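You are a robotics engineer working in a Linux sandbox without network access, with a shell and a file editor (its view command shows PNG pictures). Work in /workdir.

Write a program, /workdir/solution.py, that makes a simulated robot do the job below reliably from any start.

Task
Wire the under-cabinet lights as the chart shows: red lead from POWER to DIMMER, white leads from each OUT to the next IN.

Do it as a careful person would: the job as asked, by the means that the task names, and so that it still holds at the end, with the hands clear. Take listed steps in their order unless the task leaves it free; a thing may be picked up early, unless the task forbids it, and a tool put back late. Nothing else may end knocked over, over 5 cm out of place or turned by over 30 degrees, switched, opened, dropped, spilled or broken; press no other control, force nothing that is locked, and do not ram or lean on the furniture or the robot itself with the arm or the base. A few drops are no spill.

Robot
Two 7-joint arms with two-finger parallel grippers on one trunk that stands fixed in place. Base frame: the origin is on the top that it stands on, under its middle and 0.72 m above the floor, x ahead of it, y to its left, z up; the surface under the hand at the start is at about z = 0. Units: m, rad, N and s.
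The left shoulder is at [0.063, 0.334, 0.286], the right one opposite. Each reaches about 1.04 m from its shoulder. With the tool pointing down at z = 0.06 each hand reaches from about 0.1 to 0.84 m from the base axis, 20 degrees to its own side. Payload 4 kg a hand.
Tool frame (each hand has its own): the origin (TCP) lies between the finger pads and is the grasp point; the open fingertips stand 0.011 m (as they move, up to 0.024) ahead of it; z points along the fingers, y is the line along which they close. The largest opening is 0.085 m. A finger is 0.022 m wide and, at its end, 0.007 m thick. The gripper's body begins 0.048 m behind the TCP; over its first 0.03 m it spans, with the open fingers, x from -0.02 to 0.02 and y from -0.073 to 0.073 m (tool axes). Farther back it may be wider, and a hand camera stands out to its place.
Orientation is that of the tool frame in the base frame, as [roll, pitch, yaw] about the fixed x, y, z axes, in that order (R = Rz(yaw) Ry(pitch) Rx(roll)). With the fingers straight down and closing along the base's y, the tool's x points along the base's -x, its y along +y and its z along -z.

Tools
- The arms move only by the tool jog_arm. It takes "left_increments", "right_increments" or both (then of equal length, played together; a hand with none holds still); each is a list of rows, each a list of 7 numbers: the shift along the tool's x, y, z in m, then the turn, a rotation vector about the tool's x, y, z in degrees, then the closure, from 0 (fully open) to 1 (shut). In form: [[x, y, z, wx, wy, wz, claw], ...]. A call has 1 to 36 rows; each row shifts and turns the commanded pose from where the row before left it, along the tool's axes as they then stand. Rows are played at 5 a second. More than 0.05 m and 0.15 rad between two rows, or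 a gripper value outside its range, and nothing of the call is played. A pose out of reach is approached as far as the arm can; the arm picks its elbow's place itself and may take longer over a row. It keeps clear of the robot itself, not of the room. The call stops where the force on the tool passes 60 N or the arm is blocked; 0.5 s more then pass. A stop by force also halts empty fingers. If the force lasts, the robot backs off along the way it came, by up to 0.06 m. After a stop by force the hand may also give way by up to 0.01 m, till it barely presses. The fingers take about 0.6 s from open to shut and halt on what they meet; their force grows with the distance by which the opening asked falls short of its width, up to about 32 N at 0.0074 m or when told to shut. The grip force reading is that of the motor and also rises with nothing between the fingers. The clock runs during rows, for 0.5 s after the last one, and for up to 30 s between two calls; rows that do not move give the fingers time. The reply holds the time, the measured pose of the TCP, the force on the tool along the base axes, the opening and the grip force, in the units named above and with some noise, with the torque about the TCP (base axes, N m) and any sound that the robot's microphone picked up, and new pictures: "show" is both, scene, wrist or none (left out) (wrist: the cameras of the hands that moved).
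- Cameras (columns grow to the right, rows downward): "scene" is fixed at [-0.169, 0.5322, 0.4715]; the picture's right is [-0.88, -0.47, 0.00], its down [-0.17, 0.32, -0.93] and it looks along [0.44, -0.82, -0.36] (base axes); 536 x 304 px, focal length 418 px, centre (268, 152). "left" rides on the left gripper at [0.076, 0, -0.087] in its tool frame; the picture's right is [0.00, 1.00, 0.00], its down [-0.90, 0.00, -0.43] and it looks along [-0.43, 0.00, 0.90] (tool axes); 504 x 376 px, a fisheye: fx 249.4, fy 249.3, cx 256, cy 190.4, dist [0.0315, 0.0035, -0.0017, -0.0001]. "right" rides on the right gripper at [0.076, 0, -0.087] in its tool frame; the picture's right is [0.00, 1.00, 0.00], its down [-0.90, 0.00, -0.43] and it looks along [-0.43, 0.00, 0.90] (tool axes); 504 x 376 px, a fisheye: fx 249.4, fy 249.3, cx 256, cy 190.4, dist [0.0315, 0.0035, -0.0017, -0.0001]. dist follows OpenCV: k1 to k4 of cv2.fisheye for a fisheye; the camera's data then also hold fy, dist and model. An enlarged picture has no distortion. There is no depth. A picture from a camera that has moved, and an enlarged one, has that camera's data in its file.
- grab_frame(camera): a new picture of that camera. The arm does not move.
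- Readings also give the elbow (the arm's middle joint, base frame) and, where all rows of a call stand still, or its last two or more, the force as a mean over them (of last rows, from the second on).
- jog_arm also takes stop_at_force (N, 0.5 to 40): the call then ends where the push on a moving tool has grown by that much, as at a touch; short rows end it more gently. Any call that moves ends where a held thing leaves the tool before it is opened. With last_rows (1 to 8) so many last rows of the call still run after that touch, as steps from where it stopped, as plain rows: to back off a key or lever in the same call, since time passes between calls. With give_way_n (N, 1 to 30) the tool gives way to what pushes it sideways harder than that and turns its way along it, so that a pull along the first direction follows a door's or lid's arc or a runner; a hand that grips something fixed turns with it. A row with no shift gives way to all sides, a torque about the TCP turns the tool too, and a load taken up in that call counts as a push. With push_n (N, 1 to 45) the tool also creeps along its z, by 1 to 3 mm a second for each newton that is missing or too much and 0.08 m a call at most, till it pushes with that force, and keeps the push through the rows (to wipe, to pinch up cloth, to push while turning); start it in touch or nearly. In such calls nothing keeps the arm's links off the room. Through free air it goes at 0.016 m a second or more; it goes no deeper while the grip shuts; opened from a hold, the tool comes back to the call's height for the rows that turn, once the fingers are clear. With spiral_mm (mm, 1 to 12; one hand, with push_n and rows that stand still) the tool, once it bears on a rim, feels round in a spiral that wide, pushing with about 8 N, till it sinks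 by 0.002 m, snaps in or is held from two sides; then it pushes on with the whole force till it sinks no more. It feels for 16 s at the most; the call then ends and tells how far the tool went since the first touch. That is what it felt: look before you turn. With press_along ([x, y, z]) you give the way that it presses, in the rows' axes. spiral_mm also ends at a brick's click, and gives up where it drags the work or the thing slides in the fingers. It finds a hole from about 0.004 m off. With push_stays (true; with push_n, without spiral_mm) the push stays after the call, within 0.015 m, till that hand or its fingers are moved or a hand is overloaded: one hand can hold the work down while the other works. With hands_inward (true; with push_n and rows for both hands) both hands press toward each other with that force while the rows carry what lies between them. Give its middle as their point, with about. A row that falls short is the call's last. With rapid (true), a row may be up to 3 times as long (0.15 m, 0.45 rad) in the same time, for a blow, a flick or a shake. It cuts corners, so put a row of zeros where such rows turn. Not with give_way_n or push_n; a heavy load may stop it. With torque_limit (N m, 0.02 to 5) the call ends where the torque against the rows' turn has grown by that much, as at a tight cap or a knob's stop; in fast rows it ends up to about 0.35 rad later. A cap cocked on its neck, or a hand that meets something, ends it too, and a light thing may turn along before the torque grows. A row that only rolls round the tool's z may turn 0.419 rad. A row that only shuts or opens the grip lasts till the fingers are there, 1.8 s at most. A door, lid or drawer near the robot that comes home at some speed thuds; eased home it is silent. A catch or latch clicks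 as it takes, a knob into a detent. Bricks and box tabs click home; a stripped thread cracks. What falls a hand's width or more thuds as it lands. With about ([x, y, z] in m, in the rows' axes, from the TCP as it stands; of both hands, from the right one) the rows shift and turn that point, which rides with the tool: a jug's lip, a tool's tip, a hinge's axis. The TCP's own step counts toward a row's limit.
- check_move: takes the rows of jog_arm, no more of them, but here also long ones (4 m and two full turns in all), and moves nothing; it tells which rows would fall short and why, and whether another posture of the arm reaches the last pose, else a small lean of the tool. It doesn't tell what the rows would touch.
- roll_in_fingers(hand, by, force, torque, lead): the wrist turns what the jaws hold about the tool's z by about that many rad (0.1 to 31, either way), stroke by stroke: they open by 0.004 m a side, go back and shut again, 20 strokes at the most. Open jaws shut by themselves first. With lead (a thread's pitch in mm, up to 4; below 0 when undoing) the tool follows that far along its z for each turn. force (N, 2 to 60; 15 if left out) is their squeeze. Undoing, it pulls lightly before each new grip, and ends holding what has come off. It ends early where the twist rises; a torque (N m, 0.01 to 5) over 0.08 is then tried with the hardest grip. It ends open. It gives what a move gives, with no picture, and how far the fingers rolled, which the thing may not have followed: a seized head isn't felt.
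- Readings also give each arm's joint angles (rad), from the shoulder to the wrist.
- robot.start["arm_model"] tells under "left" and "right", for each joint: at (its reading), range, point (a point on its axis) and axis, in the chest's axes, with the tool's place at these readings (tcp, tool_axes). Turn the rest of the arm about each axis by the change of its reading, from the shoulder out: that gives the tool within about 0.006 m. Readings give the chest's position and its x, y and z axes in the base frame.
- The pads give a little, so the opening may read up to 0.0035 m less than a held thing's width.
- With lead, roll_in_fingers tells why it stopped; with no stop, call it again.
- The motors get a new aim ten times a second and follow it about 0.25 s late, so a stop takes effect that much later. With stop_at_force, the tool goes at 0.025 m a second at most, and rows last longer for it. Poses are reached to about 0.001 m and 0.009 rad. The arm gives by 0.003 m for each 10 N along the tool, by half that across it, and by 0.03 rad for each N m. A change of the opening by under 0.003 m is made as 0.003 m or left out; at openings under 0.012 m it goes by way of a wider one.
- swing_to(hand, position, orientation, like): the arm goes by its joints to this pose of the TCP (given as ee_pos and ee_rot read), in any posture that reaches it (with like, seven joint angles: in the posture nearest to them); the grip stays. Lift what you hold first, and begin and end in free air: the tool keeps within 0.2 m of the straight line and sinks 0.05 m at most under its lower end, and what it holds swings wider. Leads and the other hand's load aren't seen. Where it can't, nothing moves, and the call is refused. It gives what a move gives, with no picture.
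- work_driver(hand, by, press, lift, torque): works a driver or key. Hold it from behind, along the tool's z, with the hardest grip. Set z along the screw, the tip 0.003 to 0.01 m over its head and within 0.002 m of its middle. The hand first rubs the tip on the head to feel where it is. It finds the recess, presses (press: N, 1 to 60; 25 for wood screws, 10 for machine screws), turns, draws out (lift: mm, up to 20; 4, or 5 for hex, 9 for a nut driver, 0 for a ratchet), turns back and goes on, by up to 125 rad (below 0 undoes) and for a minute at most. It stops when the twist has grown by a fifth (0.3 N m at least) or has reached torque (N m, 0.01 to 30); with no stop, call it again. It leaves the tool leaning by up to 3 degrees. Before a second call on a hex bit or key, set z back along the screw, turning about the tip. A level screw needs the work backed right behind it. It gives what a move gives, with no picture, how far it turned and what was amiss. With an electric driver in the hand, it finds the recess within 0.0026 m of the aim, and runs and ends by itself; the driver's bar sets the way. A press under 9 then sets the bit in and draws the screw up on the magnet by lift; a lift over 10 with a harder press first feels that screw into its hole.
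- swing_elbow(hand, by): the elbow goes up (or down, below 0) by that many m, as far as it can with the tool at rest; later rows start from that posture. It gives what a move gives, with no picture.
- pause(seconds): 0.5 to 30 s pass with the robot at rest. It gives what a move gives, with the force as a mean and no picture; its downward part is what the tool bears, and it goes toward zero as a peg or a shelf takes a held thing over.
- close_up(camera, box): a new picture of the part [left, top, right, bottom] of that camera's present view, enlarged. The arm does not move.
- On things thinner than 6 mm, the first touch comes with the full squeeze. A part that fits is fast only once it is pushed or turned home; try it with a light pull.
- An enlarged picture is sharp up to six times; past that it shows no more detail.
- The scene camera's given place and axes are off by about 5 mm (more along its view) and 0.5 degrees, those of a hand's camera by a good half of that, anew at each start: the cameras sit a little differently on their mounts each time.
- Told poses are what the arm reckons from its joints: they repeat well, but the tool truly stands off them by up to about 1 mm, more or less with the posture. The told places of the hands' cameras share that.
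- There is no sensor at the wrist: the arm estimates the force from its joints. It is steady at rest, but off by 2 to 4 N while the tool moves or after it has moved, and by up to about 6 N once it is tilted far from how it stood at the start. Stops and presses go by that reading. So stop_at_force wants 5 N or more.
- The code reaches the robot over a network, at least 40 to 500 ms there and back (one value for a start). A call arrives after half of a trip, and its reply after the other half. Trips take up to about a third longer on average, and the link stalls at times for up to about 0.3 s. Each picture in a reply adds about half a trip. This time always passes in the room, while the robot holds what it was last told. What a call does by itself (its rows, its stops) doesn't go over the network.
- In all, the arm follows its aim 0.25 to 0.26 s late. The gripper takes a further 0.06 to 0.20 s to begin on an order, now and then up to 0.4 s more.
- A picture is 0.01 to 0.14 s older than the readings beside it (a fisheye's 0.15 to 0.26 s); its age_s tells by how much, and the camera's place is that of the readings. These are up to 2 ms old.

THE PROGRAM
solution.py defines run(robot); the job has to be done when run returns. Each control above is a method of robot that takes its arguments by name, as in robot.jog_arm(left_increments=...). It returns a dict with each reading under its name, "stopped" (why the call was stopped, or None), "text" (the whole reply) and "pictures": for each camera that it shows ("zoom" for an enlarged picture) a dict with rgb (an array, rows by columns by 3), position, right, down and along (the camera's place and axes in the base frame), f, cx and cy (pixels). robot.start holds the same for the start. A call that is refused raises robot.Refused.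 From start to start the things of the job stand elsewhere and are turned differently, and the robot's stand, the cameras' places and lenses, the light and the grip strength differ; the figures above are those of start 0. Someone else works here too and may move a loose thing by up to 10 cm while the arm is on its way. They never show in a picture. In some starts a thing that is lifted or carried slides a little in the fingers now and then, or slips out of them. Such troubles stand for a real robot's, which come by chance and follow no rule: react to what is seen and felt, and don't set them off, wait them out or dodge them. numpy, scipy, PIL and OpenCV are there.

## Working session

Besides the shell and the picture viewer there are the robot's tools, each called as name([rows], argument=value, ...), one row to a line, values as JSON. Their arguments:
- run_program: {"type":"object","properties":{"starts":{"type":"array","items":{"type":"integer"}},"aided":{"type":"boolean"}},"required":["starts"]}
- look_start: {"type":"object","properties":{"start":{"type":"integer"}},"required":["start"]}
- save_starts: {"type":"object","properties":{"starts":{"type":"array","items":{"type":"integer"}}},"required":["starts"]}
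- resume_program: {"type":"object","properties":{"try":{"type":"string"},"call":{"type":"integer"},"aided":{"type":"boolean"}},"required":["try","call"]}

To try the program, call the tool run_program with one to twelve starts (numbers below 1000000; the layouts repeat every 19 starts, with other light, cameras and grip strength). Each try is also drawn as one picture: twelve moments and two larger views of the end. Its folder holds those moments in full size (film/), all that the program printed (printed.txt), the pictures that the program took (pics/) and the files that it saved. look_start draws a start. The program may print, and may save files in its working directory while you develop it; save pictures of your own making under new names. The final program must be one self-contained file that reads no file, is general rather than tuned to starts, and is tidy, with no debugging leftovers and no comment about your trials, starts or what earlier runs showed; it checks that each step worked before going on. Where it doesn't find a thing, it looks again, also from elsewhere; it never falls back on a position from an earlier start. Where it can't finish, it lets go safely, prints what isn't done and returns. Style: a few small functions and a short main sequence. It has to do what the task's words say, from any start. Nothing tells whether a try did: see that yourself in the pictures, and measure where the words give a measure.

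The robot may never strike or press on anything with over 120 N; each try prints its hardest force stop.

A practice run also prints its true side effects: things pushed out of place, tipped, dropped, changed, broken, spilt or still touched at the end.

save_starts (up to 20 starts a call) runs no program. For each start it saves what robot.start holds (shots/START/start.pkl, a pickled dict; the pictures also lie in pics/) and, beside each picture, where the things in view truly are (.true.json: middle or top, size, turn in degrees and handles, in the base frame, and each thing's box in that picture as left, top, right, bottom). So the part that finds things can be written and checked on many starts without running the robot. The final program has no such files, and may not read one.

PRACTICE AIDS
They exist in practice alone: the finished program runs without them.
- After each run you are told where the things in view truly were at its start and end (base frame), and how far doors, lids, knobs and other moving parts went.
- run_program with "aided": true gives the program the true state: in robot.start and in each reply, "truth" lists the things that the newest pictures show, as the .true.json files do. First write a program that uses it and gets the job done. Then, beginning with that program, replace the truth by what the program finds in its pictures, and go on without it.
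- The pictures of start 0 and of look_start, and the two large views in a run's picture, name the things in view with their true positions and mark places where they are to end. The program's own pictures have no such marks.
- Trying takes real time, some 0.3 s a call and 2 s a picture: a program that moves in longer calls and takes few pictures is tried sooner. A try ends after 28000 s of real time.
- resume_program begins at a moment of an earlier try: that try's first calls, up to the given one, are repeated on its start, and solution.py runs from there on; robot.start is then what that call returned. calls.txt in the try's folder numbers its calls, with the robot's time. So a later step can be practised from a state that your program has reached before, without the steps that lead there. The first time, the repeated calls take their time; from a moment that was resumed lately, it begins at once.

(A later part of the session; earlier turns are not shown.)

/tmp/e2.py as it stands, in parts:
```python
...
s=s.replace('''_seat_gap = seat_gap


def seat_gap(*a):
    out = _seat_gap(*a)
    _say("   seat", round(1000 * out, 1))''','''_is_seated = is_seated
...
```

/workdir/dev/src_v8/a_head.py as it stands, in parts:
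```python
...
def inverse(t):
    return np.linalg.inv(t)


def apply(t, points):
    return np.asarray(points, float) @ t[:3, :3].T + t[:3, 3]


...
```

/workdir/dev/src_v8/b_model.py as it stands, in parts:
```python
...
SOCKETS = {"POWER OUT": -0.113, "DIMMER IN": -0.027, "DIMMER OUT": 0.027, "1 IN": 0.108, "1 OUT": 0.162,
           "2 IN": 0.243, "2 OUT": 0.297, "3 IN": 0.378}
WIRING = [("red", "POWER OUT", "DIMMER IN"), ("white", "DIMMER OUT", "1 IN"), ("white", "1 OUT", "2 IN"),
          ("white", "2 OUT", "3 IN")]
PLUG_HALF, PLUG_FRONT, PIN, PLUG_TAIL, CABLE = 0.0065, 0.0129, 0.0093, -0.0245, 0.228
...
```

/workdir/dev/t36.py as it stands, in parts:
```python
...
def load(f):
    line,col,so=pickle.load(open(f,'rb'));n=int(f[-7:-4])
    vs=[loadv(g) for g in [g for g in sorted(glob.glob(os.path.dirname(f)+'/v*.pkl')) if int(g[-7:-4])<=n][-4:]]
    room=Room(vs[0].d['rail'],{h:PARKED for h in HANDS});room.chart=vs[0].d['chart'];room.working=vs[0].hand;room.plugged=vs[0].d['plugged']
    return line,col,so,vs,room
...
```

run_program(starts=[228,229,230,231,232,233,234,235,236,237,238,239])

```text
start 228: the program ran to its end; ended at 994 s after 512 calls; force stops 0; side effects: none; picture: runs/049_start228/film.png
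truly, at the start (base frame, m): red lead middle [0.319, -0.402, 0.003]; red plug middle [0.299, -0.272, 0.007], turned -22.0 degrees; red plug middle [0.339, -0.532, 0.007], turned -6.0 degrees; white lead middle [0.238, 0.029, 0.003]; white plug middle [0.212, 0.158, 0.007], turned -10.0 degrees; white plug middle [0.264, -0.101, 0.007], turned -27.0 degrees; white lead middle [0.336, -0.031, 0.003]; white plug middle [0.343, 0.1, 0.007], turned -25.0 degrees; white plug middle [0.329, -0.163, 0.007], turned -42.0 degrees; white lead middle [0.372, -0.357, 0.003]; white plug middle [0.343, -0.228, 0.007], turned -9.0 degrees; white plug middle [0.401, -0.485, 0.007], turned -26.0 degrees; wiring chart middle [0.509, -0.156, 0.133], turned -95.0 degrees
truly, at the end (base frame, m): red lead middle [0.084, -0.018, 0.039]; red plug middle [0.11, -0.042, 0.025], turned -87.0 degrees; red plug middle [0.099, 0.043, 0.025], turned 88.0 degrees; white lead middle [0.081, -0.25, 0.034]; white plug middle [0.144, -0.31, 0.025], turned -83.0 degrees; white plug middle [0.134, -0.23, 0.025], turned -130.0 degrees; white lead middle [0.087, -0.417, 0.011]; white plug middle [0.151, -0.363, 0.025], turned 97.0 degrees; white plug middle [0.161, -0.443, 0.024], turned -96.0 degrees; white lead middle [0.054, -0.154, 0.013]; white plug middle [0.117, -0.096, 0.025], turned -83.0 degrees; white plug middle [0.127, -0.176, 0.025], turned 137.0 degrees

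start 229: the program ran to its end; ended at 939 s after 514 calls; force stops 0; side effects: none; picture: runs/049_start229/film.png
truly, at the start (base frame, m): red lead middle [0.292, -0.383, 0.003]; red plug middle [0.286, -0.251, 0.007], turned -29.0 degrees; red plug middle [0.297, -0.514, 0.007], turned -13.0 degrees; white lead middle [0.292, -0.034, 0.003]; white plug middle [0.295, 0.098, 0.007], turned -23.0 degrees; white plug middle [0.289, -0.166, 0.007], turned -40.0 degrees; white lead middle [0.393, -0.109, 0.003]; white plug middle [0.392, 0.023, 0.007], turned -21.0 degrees; white plug middle [0.395, -0.24, 0.007], turned -38.0 degrees; white lead middle [0.344, -0.326, 0.003]; white plug middle [0.34, -0.195, 0.007], turned -20.0 degrees; white plug middle [0.349, -0.458, 0.007], turned -37.0 degrees; wiring chart middle [0.553, -0.201, 0.133], turned -80.0 degrees
truly, at the end (base frame, m): red lead middle [0.107, -0.025, 0.042]; red plug middle [0.149, 0.03, 0.025], turned -74.0 degrees; red plug middle [0.15, -0.056, 0.026], turned 3.0 degrees; white lead middle [0.084, -0.163, 0.014]; white plug middle [0.153, -0.191, 0.025], turned 119.0 degrees; white plug middle [0.151, -0.11, 0.025], turned 98.0 degrees; white lead middle [0.087, -0.428, 0.012]; white plug middle [0.156, -0.38, 0.025], turned 91.0 degrees; white plug middle [0.158, -0.461, 0.025], turned -89.0 degrees; white lead middle [0.137, -0.288, 0.066]; white plug middle [0.154, -0.245, 0.025], turned -89.0 degrees; white plug middle [0.155, -0.326, 0.025], turned 91.0 degrees

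start 230: the program ran to its end; ended at 977 s after 498 calls; force stops 0; side effects: none; picture: runs/049_start230/film.png
truly, at the start (base frame, m): red lead middle [0.3, -0.405, 0.003]; red plug middle [0.299, -0.273, 0.007], turned -30.0 degrees; red plug middle [0.302, -0.536, 0.007], turned -14.0 degrees; white lead middle [0.264, -0.07, 0.003]; white plug middle [0.264, 0.062, 0.007], turned -22.0 degrees; white plug middle [0.264, -0.202, 0.007], turned -39.0 degrees; white lead middle [0.325, -0.038, 0.003]; white plug middle [0.33, 0.094, 0.007], turned -24.0 degrees; white plug middle [0.32, -0.17, 0.007], turned -41.0 degrees; white lead middle [0.347, -0.442, 0.003]; white plug middle [0.351, -0.31, 0.007], turned -23.0 degrees; white plug middle [0.344, -0.573, 0.007], turned -40.0 degrees; wiring chart middle [0.508, -0.227, 0.133], turned -83.0 degrees
truly, at the end (base frame, m): red lead middle [0.059, -0.063, 0.013]; red plug middle [0.125, -0.086, 0.025], turned 9.0 degrees; red plug middle [0.118, 0.0, 0.025], turned -92.0 degrees; white lead middle [0.066, -0.199, 0.013]; white plug middle [0.136, -0.221, 0.025], turned 99.0 degrees; white lead middle [0.085, -0.461, 0.012]; white plug middle [0.152, -0.409, 0.025], turned 95.0 degrees; white plug middle [0.158, -0.49, 0.025], turned -85.0 degrees; white lead middle [0.113, -0.347, 0.03]; white plug middle [0.146, -0.355, 0.025], turned 91.0 degrees; white plug middle [0.141, -0.274, 0.025], turned 130.0 degrees

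start 231: the program ran to its end; ended at 1072 s after 568 calls; force stops 0; side effects: none; picture: runs/049_start231/film.png
truly, at the start (base frame, m): red lead middle [0.353, -0.326, 0.003]; red plug middle [0.336, -0.196, 0.007], turned -23.0 degrees; red plug middle [0.37, -0.457, 0.007], turned -7.0 degrees; white lead middle [0.29, 0.039, 0.003]; white plug middle [0.262, 0.167, 0.007], turned -9.0 degrees; white plug middle [0.319, -0.09, 0.007], turned -26.0 degrees; white lead middle [0.287, 0.152, 0.003]; white plug middle [0.226, 0.269, 0.007], turned 5.0 degrees; white plug middle [0.347, 0.035, 0.007], turned -12.0 degrees; white lead middle [0.4, -0.209, 0.003]; white plug middle [0.366, -0.082, 0.007], turned -6.0 degrees; white plug middle [0.436, -0.336, 0.007], turned -23.0 degrees; wiring chart middle [0.52, -0.031, 0.133], turned -73.0 degrees
truly, at the end (base frame, m): red lead middle [0.113, 0.049, 0.056]; red plug middle [0.146, 0.011, 0.025], turned 119.0 degrees; red plug middle [0.13, 0.095, 0.025], turned -31.0 degrees; white lead middle [0.126, -0.239, 0.02]; white plug middle [0.198, -0.254, 0.025], turned -163.0 degrees; white plug middle [0.183, -0.174, 0.025], turned 71.0 degrees; white lead middle [0.164, -0.337, 0.02]; white plug middle [0.225, -0.386, 0.025], turned -79.0 degrees; white plug middle [0.209, -0.307, 0.025], turned 103.0 degrees; white lead middle [0.097, -0.103, 0.013]; white plug middle [0.157, -0.042, 0.025], turned -45.0 degrees; white plug middle [0.172, -0.121, 0.025], turned -71.0 degrees
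setback: the fingers do not get round the plug
setback: the fingers do not get round the plug

start 232: the program ran to its end; ended at 917 s after 428 calls; force stops 0; side effects: none; picture: runs/049_start232/film.png
truly, at the start (base frame, m): red lead middle [0.422, -0.135, 0.003]; red plug middle [0.341, -0.031, 0.007], turned 7.0 degrees; red plug middle [0.503, -0.238, 0.007], turned 23.0 degrees; white lead middle [0.223, 0.147, 0.003]; white plug middle [0.144, 0.251, 0.007], turned 16.0 degrees; white plug middle [0.304, 0.042, 0.007], turned -1.0 degrees; white lead middle [0.282, 0.146, 0.003]; white plug middle [0.209, 0.255, 0.007], turned 12.0 degrees; white plug middle [0.356, 0.037, 0.007], turned -5.0 degrees; white lead middle [0.495, -0.09, 0.003]; white plug middle [0.415, 0.014, 0.007], turned 16.0 degrees; white plug middle [0.576, -0.194, 0.007], turned -1.0 degrees; wiring chart middle [0.493, 0.14, 0.133], turned -49.0 degrees
truly, at the end (base frame, m): red lead middle [0.061, 0.053, 0.026]; red plug middle [0.06, 0.096, 0.025], turned 56.0 degrees; red plug middle [0.113, 0.029, 0.025], turned 54.0 degrees; white lead middle [0.123, -0.096, 0.014]; white plug middle [0.196, -0.078, 0.025], turned 127.0 degrees; white plug middle [0.146, -0.014, 0.025], turned 139.0 degrees; white lead middle [0.211, -0.204, 0.017]; white plug middle [0.279, -0.184, 0.025], turned 177.0 degrees; white plug middle [0.229, -0.12, 0.025], turned 113.0 degrees; white lead middle [0.286, -0.307, 0.013]; white plug middle [0.313, -0.226, 0.025], turned -48.0 degrees; white plug middle [0.363, -0.29, 0.025], turned 156.0 degrees

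start 233: the program ran to its end; ended at 589 s after 356 calls; force stops 0; side effects: none; picture: runs/049_start233/film.png
truly, at the start (base frame, m): red lead middle [0.477, -0.15, 0.003]; red plug middle [0.609, -0.151, 0.007], turned -121.0 degrees; red plug middle [0.346, -0.149, 0.007], turned -105.0 degrees; white lead middle [0.736, -0.023, 0.003]; white plug middle [0.868, -0.031, 0.007], turned -115.0 degrees; white plug middle [0.605, -0.016, 0.007], turned -132.0 degrees; white lead middle [0.83, -0.048, 0.003]; white plug middle [0.961, -0.035, 0.007], turned -106.0 degrees; white plug middle [0.699, -0.061, 0.007], turned -123.0 degrees; white lead middle [0.399, -0.101, 0.003]; white plug middle [0.529, -0.084, 0.007], turned -104.0 degrees; white plug middle [0.268, -0.119, 0.007], turned -121.0 degrees; wiring chart middle [0.473, -0.306, 0.133], turned 176.0 degrees
truly, at the end (base frame, m): red lead middle [0.764, 0.16, 0.011]; red plug middle [0.812, 0.116, 0.025], turned 2.0 degrees; red plug middle [0.726, 0.115, 0.025], turned 180.0 degrees; white lead middle [0.352, 0.183, 0.013]; white plug middle [0.321, 0.113, 0.025], turned -126.0 degrees; white plug middle [0.402, 0.113, 0.025], turned -78.0 degrees; white lead middle [0.499, 0.157, 0.015]; white plug middle [0.536, 0.114, 0.025], turned -73.0 degrees; white plug middle [0.456, 0.114, 0.025], turned 94.0 degrees; white lead middle [0.614, 0.179, 0.014]; white plug middle [0.59, 0.114, 0.025], turned -152.0 degrees; white plug middle [0.672, 0.115, 0.025], turned 79.0 degrees

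start 234: the program ran to its end; ended at 552 s after 289 calls; force stops 0; side effects: none; picture: runs/049_start234/film.png
truly, at the start (base frame, m): red lead middle [0.257, -0.367, 0.003]; red plug middle [0.271, -0.236, 0.007], turned -37.0 degrees; red plug middle [0.242, -0.497, 0.007], turned -21.0 degrees; white lead middle [0.313, -0.001, 0.003]; white plug middle [0.317, 0.131, 0.007], turned -23.0 degrees; white plug middle [0.309, -0.132, 0.007], turned -40.0 degrees; white lead middle [0.358, -0.01, 0.003]; white plug middle [0.372, 0.121, 0.007], turned -28.0 degrees; white plug middle [0.344, -0.141, 0.007], turned -45.0 degrees; white lead middle [0.316, -0.373, 0.003]; white plug middle [0.317, -0.241, 0.007], turned -22.0 degrees; white plug middle [0.316, -0.505, 0.007], turned -39.0 degrees; wiring chart middle [0.474, -0.207, 0.133], turned -98.0 degrees
truly, at the end (base frame, m): red lead middle [0.112, 0.019, 0.041]; red plug middle [0.151, -0.027, 0.025], turned -104.0 degrees; red plug middle [0.157, 0.059, 0.026], turned 7.0 degrees; white lead middle [0.075, -0.129, 0.013]; white plug middle [0.147, -0.08, 0.025], turned -72.0 degrees; white plug middle [0.14, -0.161, 0.025], turned 86.0 degrees; white lead middle [0.358, -0.01, 0.003]; white plug middle [0.372, 0.121, 0.007], turned -12.0 degrees; white plug middle [0.344, -0.141, 0.007], turned -16.0 degrees; white lead middle [0.316, -0.373, 0.003]; white plug middle [0.317, -0.241, 0.007], turned -22.0 degrees; white plug middle [0.316, -0.505, 0.007], turned -39.0 degrees
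not done: the white lead from 1 OUT to 2 IN
not done: the white lead from 2 OUT to 3 IN

start 235: the program ran to its end; ended at 634 s after 389 calls; force stops 0; side effects: none; picture: runs/049_start235/film.png
truly, at the start (base frame, m): red lead middle [0.524, -0.227, 0.003]; red plug middle [0.429, -0.137, 0.007], turned 16.0 degrees; red plug middle [0.62, -0.318, 0.007], turned 32.0 degrees; white lead middle [0.192, 0.123, 0.003]; white plug middle [0.098, 0.216, 0.007], turned 24.0 degrees; white plug middle [0.286, 0.031, 0.007], turned 7.0 degrees; white lead middle [0.27, 0.099, 0.003]; white plug middle [0.187, 0.201, 0.007], turned 17.0 degrees; white plug middle [0.354, -0.003, 0.007], turned 0.0 degrees; white lead middle [0.539, -0.166, 0.003]; white plug middle [0.453, -0.067, 0.007], turned 19.0 degrees; white plug middle [0.626, -0.265, 0.007], turned 2.0 degrees; wiring chart middle [0.503, 0.135, 0.133], turned -36.0 degrees
truly, at the end (base frame, m): red lead middle [0.081, -0.059, 0.012]; red plug middle [0.098, 0.028, 0.024], turned 31.0 degrees; red plug middle [0.154, -0.037, 0.025], turned -145.0 degrees; white lead middle [0.258, -0.264, 0.012]; white plug middle [0.331, -0.241, 0.024], turned 37.0 degrees; white plug middle [0.278, -0.18, 0.025], turned -132.0 degrees; white lead middle [0.167, -0.16, 0.013]; white plug middle [0.19, -0.078, 0.025], turned -7.0 degrees; white plug middle [0.243, -0.139, 0.025], turned 91.0 degrees; white lead middle [0.346, -0.365, 0.013]; white plug middle [0.367, -0.282, 0.025], turned 13.0 degrees; white plug middle [0.42, -0.343, 0.025], turned 107.0 degrees

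start 236: the program ran to its end; ended at 615 s after 371 calls; force stops 0; side effects: none; picture: runs/049_start236/film.png
truly, at the start (base frame, m): red lead middle [0.218, -0.015, 0.003]; red plug middle [0.346, 0.018, 0.007], turned -106.0 degrees; red plug middle [0.091, -0.048, 0.007], turned -91.0 degrees; white lead middle [0.602, -0.002, 0.004]; white plug middle [0.717, 0.063, 0.007], turned -149.0 degrees; white plug middle [0.488, -0.067, 0.007], turned 115.0 degrees; white lead middle [0.677, 0.018, 0.003]; white plug middle [0.806, 0.042, 0.007], turned -77.0 degrees; white plug middle [0.547, -0.006, 0.007], turned 175.0 degrees; white lead middle [0.269, -0.081, 0.003]; white plug middle [0.386, -0.022, 0.007], turned -85.0 degrees; white plug middle [0.152, -0.141, 0.007], turned -102.0 degrees; wiring chart middle [0.558, -0.212, 0.133], turned -162.0 degrees
truly, at the end (base frame, m): red lead middle [0.584, 0.265, 0.013]; red plug middle [0.652, 0.209, 0.025], turned 60.0 degrees; red plug middle [0.568, 0.192, 0.025], turned 55.0 degrees; white lead middle [0.471, 0.214, 0.015]; white plug middle [0.515, 0.181, 0.025], turned 165.0 degrees; white plug middle [0.436, 0.166, 0.025], turned 106.0 degrees; white lead middle [0.188, 0.189, 0.013]; white plug middle [0.25, 0.129, 0.025], turned -88.0 degrees; white plug middle [0.171, 0.113, 0.025], turned 38.0 degrees; white lead middle [0.318, 0.214, 0.013]; white plug middle [0.383, 0.155, 0.025], turned -19.0 degrees; white plug middle [0.303, 0.14, 0.025], turned 44.0 degrees
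setback: what lies there is not a plug

start 237: the program ran to its end; ended at 658 s after 383 calls; force stops 0; side effects: none; picture: runs/049_start237/film.png
truly, at the start (base frame, m): red lead middle [0.503, -0.191, 0.003]; red plug middle [0.409, -0.098, 0.007], turned 14.0 degrees; red plug middle [0.596, -0.284, 0.007], turned 30.0 degrees; white lead middle [0.267, 0.064, 0.003]; white plug middle [0.179, 0.162, 0.007], turned 21.0 degrees; white plug middle [0.357, -0.033, 0.007], turned 4.0 degrees; white lead middle [0.294, 0.102, 0.003]; white plug middle [0.215, 0.207, 0.007], turned 15.0 degrees; white plug middle [0.374, -0.003, 0.007], turned -2.0 degrees; white lead middle [0.532, -0.031, 0.003]; white plug middle [0.41, 0.018, 0.007], turned 47.0 degrees; white plug middle [0.655, -0.08, 0.007], turned 30.0 degrees; wiring chart middle [0.509, 0.166, 0.133], turned -37.0 degrees
truly, at the end (base frame, m): red lead middle [0.108, -0.078, 0.013]; red plug middle [0.181, -0.057, 0.025], turned -161.0 degrees; red plug middle [0.125, 0.009, 0.025], turned -141.0 degrees; white lead middle [0.195, -0.181, 0.013]; white plug middle [0.269, -0.159, 0.025], turned 107.0 degrees; white plug middle [0.216, -0.098, 0.025], turned 130.0 degrees; white lead middle [0.372, -0.387, 0.013]; white plug middle [0.445, -0.365, 0.025], turned -65.0 degrees; white plug middle [0.392, -0.303, 0.025], turned -39.0 degrees; white lead middle [0.282, -0.283, 0.013]; white plug middle [0.304, -0.2, 0.025], turned 73.0 degrees; white plug middle [0.357, -0.262, 0.025], turned 63.0 degrees

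start 238: the program ran to its end; ended at 753 s after 355 calls; force stops 0; side effects: none; picture: runs/049_start238/film.png
truly, at the start (base frame, m): red lead middle [0.291, -0.043, 0.003]; red plug middle [0.422, -0.032, 0.007], turned -116.0 degrees; red plug middle [0.16, -0.055, 0.007], turned -100.0 degrees; white lead middle [0.662, -0.037, 0.003]; white plug middle [0.793, -0.024, 0.007], turned -106.0 degrees; white plug middle [0.531, -0.051, 0.007], turned -123.0 degrees; white lead middle [0.757, -0.104, 0.003]; white plug middle [0.884, -0.139, 0.007], turned -127.0 degrees; white plug middle [0.629, -0.07, 0.007], turned -144.0 degrees; white lead middle [0.467, -0.16, 0.003]; white plug middle [0.598, -0.147, 0.007], turned -106.0 degrees; white plug middle [0.336, -0.173, 0.007], turned -123.0 degrees; wiring chart middle [0.635, -0.312, 0.133], turned -180.0 degrees
truly, at the end (base frame, m): red lead middle [0.685, 0.175, 0.012]; red plug middle [0.75, 0.124, 0.025], turned 7.0 degrees; red plug middle [0.665, 0.117, 0.025], turned 90.0 degrees; white lead middle [0.432, 0.141, 0.013]; white plug middle [0.477, 0.1, 0.025], turned 77.0 degrees; white plug middle [0.396, 0.094, 0.025], turned 83.0 degrees; white lead middle [0.279, 0.147, 0.012]; white plug middle [0.342, 0.089, 0.025], turned -174.0 degrees; white plug middle [0.261, 0.082, 0.025], turned 84.0 degrees; white lead middle [0.573, 0.147, 0.016]; white plug middle [0.611, 0.112, 0.025], turned -7.0 degrees; white plug middle [0.53, 0.105, 0.025], turned -174.0 degrees

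start 239: the program ran to its end; ended at 1285 s after 633 calls; force stops 0; side effects: none; picture: runs/049_start239/film.png
truly, at the start (base frame, m): red lead middle [0.297, -0.322, 0.003]; red plug middle [0.298, -0.19, 0.007], turned -31.0 degrees; red plug middle [0.297, -0.454, 0.007], turned -15.0 degrees; white lead middle [0.266, 0.089, 0.003]; white plug middle [0.242, 0.219, 0.007], turned -11.0 degrees; white plug middle [0.29, -0.041, 0.007], turned -28.0 degrees; white lead middle [0.311, 0.009, 0.003]; white plug middle [0.317, 0.141, 0.007], turned -24.0 degrees; white plug middle [0.306, -0.122, 0.007], turned -41.0 degrees; white lead middle [0.366, -0.253, 0.003]; white plug middle [0.354, -0.122, 0.007], turned -16.0 degrees; white plug middle [0.379, -0.384, 0.007], turned -33.0 degrees; wiring chart middle [0.576, -0.183, 0.133], turned -89.0 degrees
truly, at the end (base frame, m): red lead middle [0.116, 0.05, 0.06]; red plug middle [0.133, 0.006, 0.025], turned -143.0 degrees; white lead middle [0.072, -0.106, 0.013]; white plug middle [0.136, -0.048, 0.025], turned -175.0 degrees; white plug middle [0.142, -0.129, 0.025], turned 104.0 degrees; white lead middle [0.113, -0.396, 0.024]; white plug middle [0.159, -0.399, 0.026], turned 100.0 degrees; white plug middle [0.154, -0.318, 0.025], turned -86.0 degrees; white lead middle [0.146, -0.219, 0.055]; white plug middle [0.144, -0.183, 0.026], turned -93.0 degrees; white plug middle [0.15, -0.263, 0.026], turned 81.0 degrees
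setback: swing_to was refused: it found no way there; nothing moved
```

View /workdir/runs/049_start239/film.png

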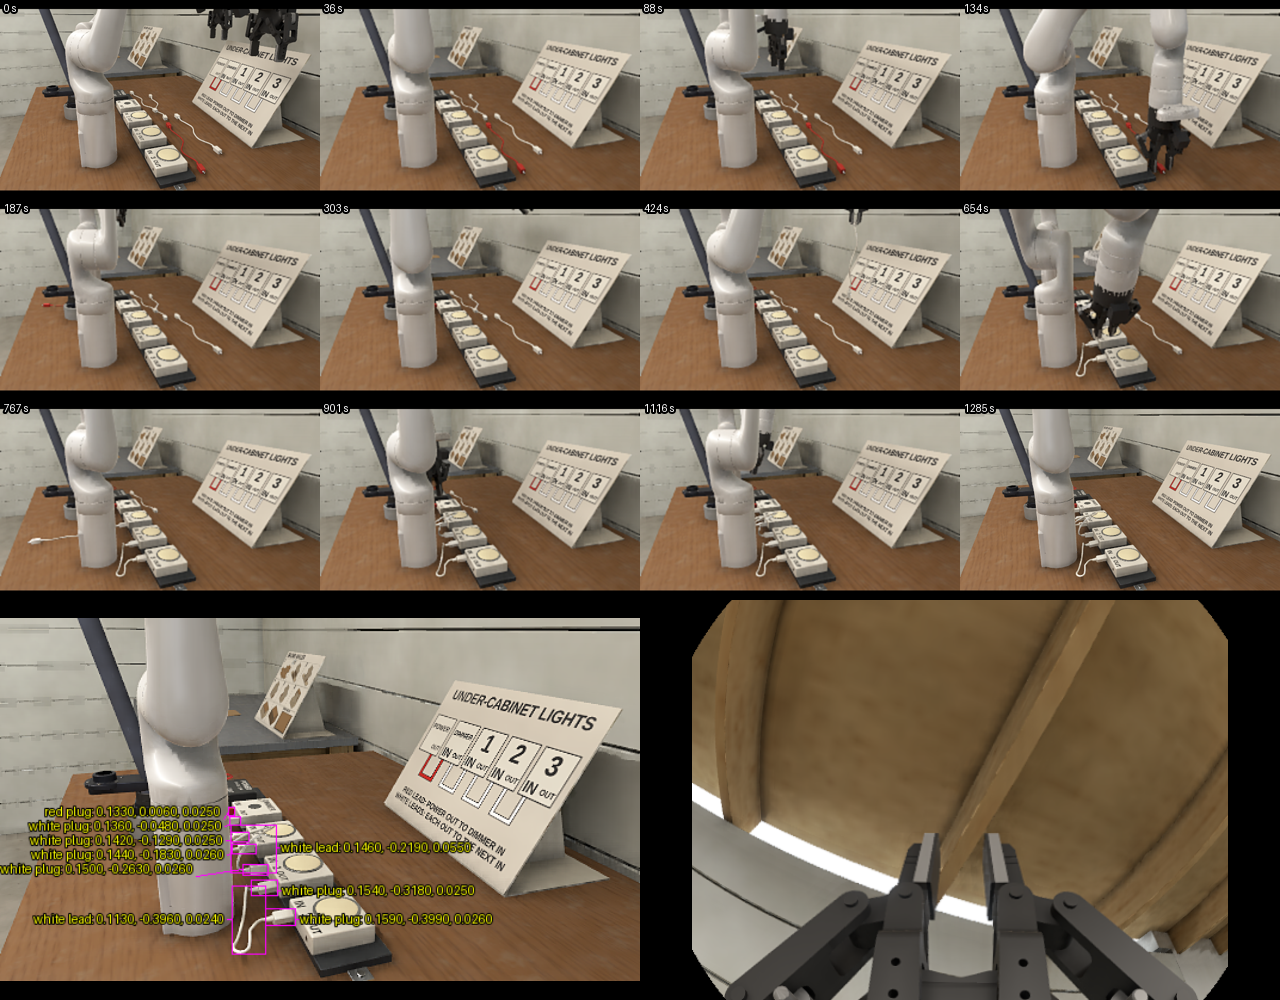

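```bash
cd /workdir; ls runs/049_start239 runs/049_start239/film; ls runs/049_start239/pics | tail -5; tail -5 runs/049_start239/calls.txt; ls runs/049_start234/pics | wc -l
```

```text
runs/049_start239:
calls.txt
film
film.png
pics
printed.txt
solution.py

runs/049_start239/film:
00_0s.png
01_36s.png
02_88s.png
03_134s.png
04_187s.png
05_303s.png
06_424s.png
07_654s.png
08_767s.png
09_901s.png
10_1116s.png
11_1285s.png
683_right.png
686_right.json
686_right.png
690_right.json
690_right.png
626 1274.3 s pause
627 1274.5 s grab_frame
628 1280.9 s swing_to
629 1283.6 s swing_to
630 1285.1 s swing_to
130
```

```bash
cd /workdir && cat > dev/meas.py <<'EOF'
import pickle, sys, numpy as np
exec(open('/workdir/src/a_head.py').read()+open('/workdir/src/b_model.py').read())
rails=pickle.load(open('/workdir/dev/rails2.pkl','rb'))
for line in sys.stdin:
    if not line.strip(): continue
    n,*v=line.split(); n=int(n); p=np.array(v,float).reshape(-1,2)/1000
    loc=apply(inverse(rails[n%19]),np.c_[p,np.zeros(len(p))])
    names=[min(SOCKETS,key=lambda s:abs(SOCKETS[s]-u)) for u in loc[:,0]]
    du=np.array([u-SOCKETS[s] for u,s in zip(loc[:,0],names)])*1e3; dv=(loc[:,1]+PLUG_FRONT)*1e3
    fit=np.polyval(np.polyfit(loc[:,0],dv,1),loc[:,0])
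    print(n,len(set(names)),'max|du| %.1f'%abs(du).max(),'dv',dv.round(1),'resid %.1f'%abs(dv-fit).max(),[a+'>'+b for a,b in zip(names[::2],names[1::2]) if not any({a,b}==set(w[1:]) for w in WIRING)])
EOF
python dev/meas.py <<'EOF'
228 110 -42 99 43 144 -310 134 -230 151 -363 161 -443 117 -96 127 -176
229 149 30 150 -56 153 -191 151 -110 156 -380 158 -461 154 -245 155 -326
230 125 -86 118 0 152 -409 158 -490 146 -355 141 -274 136 -221
231 146 11 130 95 198 -254 183 -174 225 -386 209 -307 157 -42 172 -121
232 60 96 113 29 196 -78 146 -14 279 -184 229 -120 313 -226 363 -290
233 812 116 726 115 321 113 402 113 536 114 456 114 590 114 672 115
234 151 -27 157 59 147 -80 140 -161
235 98 28 154 -37 331 -241 278 -180 190 -78 243 -139 367 -282 420 -343
236 652 209 568 192 515 181 436 166 250 129 171 113 383 155 303 140
237 181 -57 125 9 269 -159 216 -98 445 -365 392 -303 304 -200 357 -262
238 750 124 665 117 477 100 396 94 342 89 261 82 611 112 530 105
239 136 -48 142 -129 159 -399 154 -318 144 -183 150 -263 133 6
EOF
ls runs/049_start239/pics/*zoom.png | tail -10; ls runs/049_start230/pics/*zoom.png | tail -10; cat dev/mont.py
python - <<'EOF'
import glob
from PIL import Image
fs=sorted(glob.glob('/workdir/runs/049_start239/pics/*zoom.png'))[-8:]+sorted(glob.glob('/workdir/runs/049_start230/pics/*zoom.png'))[-8:]
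im=Image.new('RGB',(8*190,2*190))
for k,f in enumerate(fs): im.paste(Image.open(f).resize((190,190)),((k%8)*190,(k//8)*190))
im.save('/workdir/dev/s.png')
EOF
```

```text
228 8 max|du| 0.8 dv [ 0.4  0.4 -0.3  0.  -0.2 -0.5  0.4  0. ] resid 0.2 []
229 8 max|du| 0.3 dv [ 0.4 -0.6 -0.6 -0.8 -1.9 -1.8 -0.9 -1.7] resid 0.3 []
230 7 max|du| 1.1 dv [-0.8 -0.6 -0.8 -1.6 -2.3 -0.5 -1.1] resid 1.0 []
231 8 max|du| 0.9 dv [-0.9 -0.5 -0.8 -0.1  0.4 -0.1 -0.3 -0.8] resid 0.5 []
232 8 max|du| 1.0 dv [-0.1  0.2 -0.6 -0.4 -0.7 -0.5  0.1 -0.1] resid 0.4 []
233 8 max|du| 1.0 dv [ 0.5  0.7 -1.2 -0.4 -0.2 -0.9  0.4  0.2] resid 0.4 []
234 4 max|du| 2.2 dv [8.6 8.4 8.4 7.2] resid 0.4 []
235 8 max|du| 0.5 dv [-0.5 -0.8 -1.  -1.  -0.5 -0.5 -0.7 -0.6] resid 0.3 []
236 8 max|du| 1.2 dv [-0.4 -0.1  0.4 -0.3 -0.3  0.   0.1 -0.7] resid 0.6 []
237 8 max|du| 0.7 dv [-0.1  0.5 -0.  -0.4 -1.1 -0.8 -0.3 -0.6] resid 0.3 []
238 8 max|du| 0.8 dv [-0.3 -0.6  0.  -1.  -0.7 -0.7 -0.3 -0.4] resid 0.6 []
239 7 max|du| 3.0 dv [3.  3.8 3.6 3.7 2.4 3.3 3.4] resid 0.9 []
runs/049_start239/pics/592_zoom.png
runs/049_start239/pics/593_zoom.png
runs/049_start239/pics/610_zoom.png
runs/049_start239/pics/611_zoom.png
runs/049_start239/pics/632_zoom.png
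runs/049_start239/pics/633_zoom.png
runs/049_start239/pics/653_zoom.png
runs/049_start239/pics/654_zoom.png
runs/049_start239/pics/674_zoom.png
runs/049_start239/pics/676_zoom.png
runs/049_start230/pics/447_zoom.png
runs/049_start230/pics/448_zoom.png
runs/049_start230/pics/465_zoom.png
runs/049_start230/pics/466_zoom.png
runs/049_start230/pics/486_zoom.png
runs/049_start230/pics/487_zoom.png
runs/049_start230/pics/508_zoom.png
runs/049_start230/pics/509_zoom.png
runs/049_start230/pics/531_zoom.png
runs/049_start230/pics/532_zoom.png
import pickle,numpy as np,cv2,sys
rows=[]
for s in range(19):
    d=pickle.load(open(f'shots/{s}/start.pkl','rb'))
    ims=[]
    for c in ['scene','left','right']:
        im=d['pictures'][c]['rgb']
        o=np.zeros((376,540,3),np.uint8);o[:im.shape[0],:im.shape[1]]=im[:376,:540]
        ims.append(o)
    r=np.hstack(ims); cv2.putText(r,str(s),(10,360),0,1,(255,255,0),2)
    rows.append(r)
for i in range(0,19,4):
    cv2.imwrite(f'dev/m{i//4}.png',np.vstack(rows[i:i+4])[:,:,::-1])
```

View /workdir/dev/s.png

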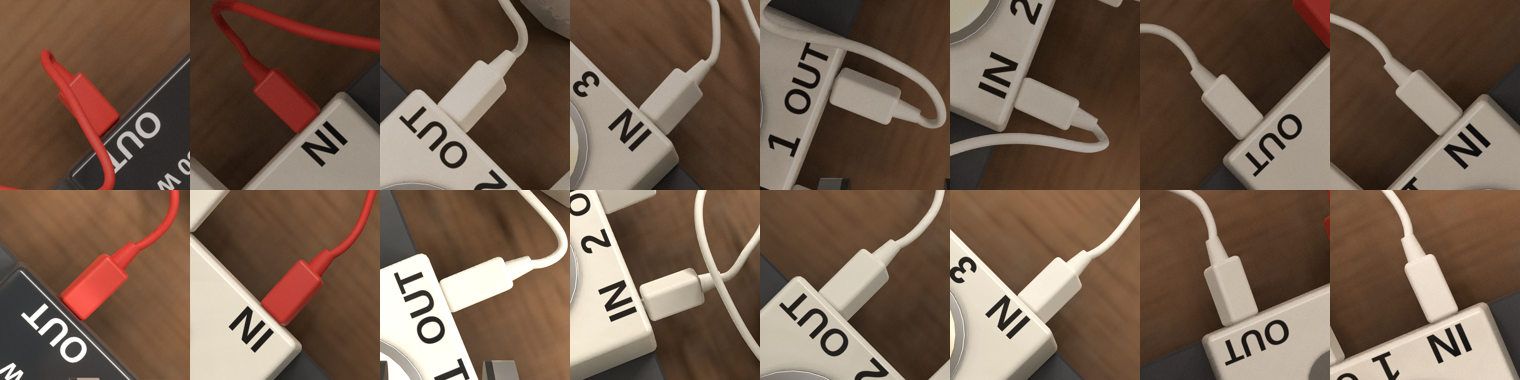

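```bash
cd /workdir; grep -n -i "stop" runs/049_start231/calls.txt | head -20; sed -n 1,3p runs/049_start231/calls.txt; cat runs/049_start231/printed.txt; awk '{print $1,$2,$4}' runs/049_start231/calls.txt | awk '{printf "%s:%s ", $1, substr($3,1,2)} END {print ""}' | cut -c1-4200
```

```text
1 1.3 s jog_arm
2 2.5 s jog_arm
3 3.7 s pause
setback: the fingers do not get round the plug
setback: the fingers do not get round the plug
1:jo 2:jo 3:pa 4:gr 5:pa 6:gr 7:sw 8:pa 9:gr 10:sw 11:pa 12:gr 13:sw 14:sw 15:sw 16:sw 17:sw 18:sw 19:sw 20:sw 21:sw 22:pa 23:gr 24:sw 25:pa 26:gr 27:sw 28:pa 29:gr 30:sw 31:pa 32:gr 33:sw 34:sw 35:sw 36:sw 37:sw 38:sw 39:pa 40:gr 41:sw 42:pa 43:gr 44:sw 45:sw 46:pa 47:gr 48:sw 49:pa 50:gr 51:sw 52:sw 53:jo 54:pa 55:gr 56:cl 57:jo 58:pa 59:cl 60:jo 61:jo 62:jo 63:jo 64:jo 65:jo 66:jo 67:sw 68:pa 69:gr 70:sw 71:pa 72:gr 73:sw 74:sw 75:pa 76:gr 77:sw 78:jo 79:pa 80:gr 81:cl 82:jo 83:pa 84:cl 85:jo 86:jo 87:jo 88:jo 89:jo 90:jo 91:jo 92:sw 93:sw 94:sw 95:sw 96:sw 97:sw 98:pa 99:gr 100:sw 101:pa 102:gr 103:sw 104:sw 105:pa 106:gr 107:sw 108:jo 109:pa 110:gr 111:cl 112:jo 113:pa 114:cl 115:jo 116:jo 117:jo 118:jo 119:jo 120:sw 121:sw 122:sw 123:sw 124:sw 125:sw 126:sw 127:sw 128:jo 129:jo 130:jo 131:jo 132:jo 133:jo 134:jo 135:jo 136:jo 137:jo 138:jo 139:jo 140:sw 141:sw 142:pa 143:gr 144:sw 145:sw 146:sw 147:sw 148:sw 149:sw 150:sw 151:sw 152:jo 153:pa 154:gr 155:cl 156:jo 157:pa 158:cl 159:jo 160:jo 161:jo 162:jo 163:jo 164:sw 165:sw 166:sw 167:sw 168:sw 169:jo 170:jo 171:jo 172:jo 173:jo 174:jo 175:jo 176:jo 177:jo 178:jo 179:jo 180:jo 181:sw 182:pa 183:gr 184:cl 185:cl 186:sw 187:pa 188:gr 189:sw 190:pa 191:gr 192:sw 193:pa 194:gr 195:sw 196:sw 197:pa 198:gr 199:sw 200:sw 201:jo 202:jo 203:jo 204:jo 205:jo 206:jo 207:jo 208:sw 209:pa 210:gr 211:cl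 212:cl 213:sw 214:pa 215:gr 216:sw 217:pa 218:gr 219:sw 220:pa 221:gr 222:sw 223:sw 224:pa 225:gr 226:sw 227:sw 228:pa 229:gr 230:sw 231:sw 232:jo 233:pa 234:gr 235:cl 236:jo 237:pa 238:cl 239:jo 240:jo 241:jo 242:jo 243:jo 244:sw 245:sw 246:sw 247:sw 248:sw 249:sw 250:jo 251:jo 252:jo 253:jo 254:jo 255:jo 256:jo 257:jo 258:jo 259:jo 260:jo 261:jo 262:jo 263:jo 264:sw 265:sw 266:sw 267:pa 268:gr 269:sw 270:jo 271:pa 272:gr 273:cl 274:jo 275:pa 276:cl 277:jo 278:jo 279:jo 280:jo 281:jo 282:sw 283:sw 284:sw 285:sw 286:jo 287:jo 288:jo 289:jo 290:jo 291:jo 292:jo 293:jo 294:jo 295:jo 296:jo 297:jo 298:jo 299:jo 300:jo 301:sw 302:pa 303:gr 304:cl 305:cl 306:sw 307:pa 308:gr 309:sw 310:pa 311:gr 312:sw 313:pa 314:gr 315:sw 316:pa 317:gr 318:sw 319:pa 320:gr 321:sw 322:jo 323:pa 324:gr 325:cl 326:jo 327:pa 328:cl 329:jo 330:jo 331:jo 332:jo 333:jo 334:sw 335:sw 336:sw 337:sw 338:sw 339:jo 340:jo 341:jo 342:jo 343:jo 344:jo 345:jo 346:jo 347:jo 348:jo 349:jo 350:sw 351:pa 352:gr 353:sw 354:sw 355:sw 356:sw 357:jo 358:pa 359:gr 360:cl 361:jo 362:pa 363:cl 364:jo 365:jo 366:jo 367:jo 368:jo 369:sw 370:sw 371:sw 372:sw 373:jo 374:jo 375:jo 376:jo 377:jo 378:jo 379:jo 380:jo 381:jo 382:jo 383:jo 384:jo 385:jo 386:jo 387:jo 388:sw 389:pa 390:gr 391:cl 392:cl 393:sw 394:pa 395:gr 396:sw 397:sw 398:pa 399:gr 400:sw 401:pa 402:gr 403:sw 404:sw 405:pa 406:gr 407:sw 408:sw 409:pa 410:gr 411:sw 412:jo 413:pa 414:gr 415:cl 416:jo 417:pa 418:cl 419:jo 420:jo 421:jo 422:jo 423:jo 424:sw 425:sw 426:sw 427:sw 428:sw 429:sw 430:sw 431:jo 432:jo 433:jo 434:jo 435:jo 436:jo 437:jo 438:jo 439:jo 440:jo 441:jo 442:jo 443:jo 444:sw 445:pa 446:gr 447:sw 448:sw 449:sw 450:jo 451:pa 452:gr 453:cl 454:jo 455:pa 456:cl 457:jo 458:jo 459:jo 460:jo 461:jo 462:sw 463:sw 464:jo 465:jo 466:jo 467:jo 468:jo 469:jo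 470:jo 471:jo 472:jo 473:jo 474:jo 475:sw 476:pa 477:gr 478:cl 479:cl 480:sw 481:pa 482:gr 483:sw 484:pa 485:gr 486:sw 487:pa 488:gr 489:sw 490:sw 491:pa 492:gr 493:sw 494:pa 495:gr 496:cl 497:cl 498:sw 499:sw 500:pa 501:gr 502:sw 503:pa 504:gr 505:sw 506:pa 507:gr 508:sw 509:sw 510:pa 511:gr 512:sw 513:sw 514:pa 515:gr 516:cl 517:cl 518:sw 519:pa 520:gr 521:sw 522:pa 523:gr 524:sw 525:pa 526:gr 527:sw 528:pa 529:gr 530:sw 531:pa 532:gr 533:cl 534:cl 535:sw 536:pa 537:gr 538:sw 539:pa 540:gr 541:sw 542:pa 543:gr 544:sw 545:sw 546:pa 547:gr 548:sw 549:sw 550:pa 551:gr 552:cl 553:cl 554:sw 555:pa 556:gr 557:sw 558:pa 559:gr 560:sw 561:pa 562:gr 563:sw 564:sw 565:pa 566:gr 567:sw 568:sw 
```

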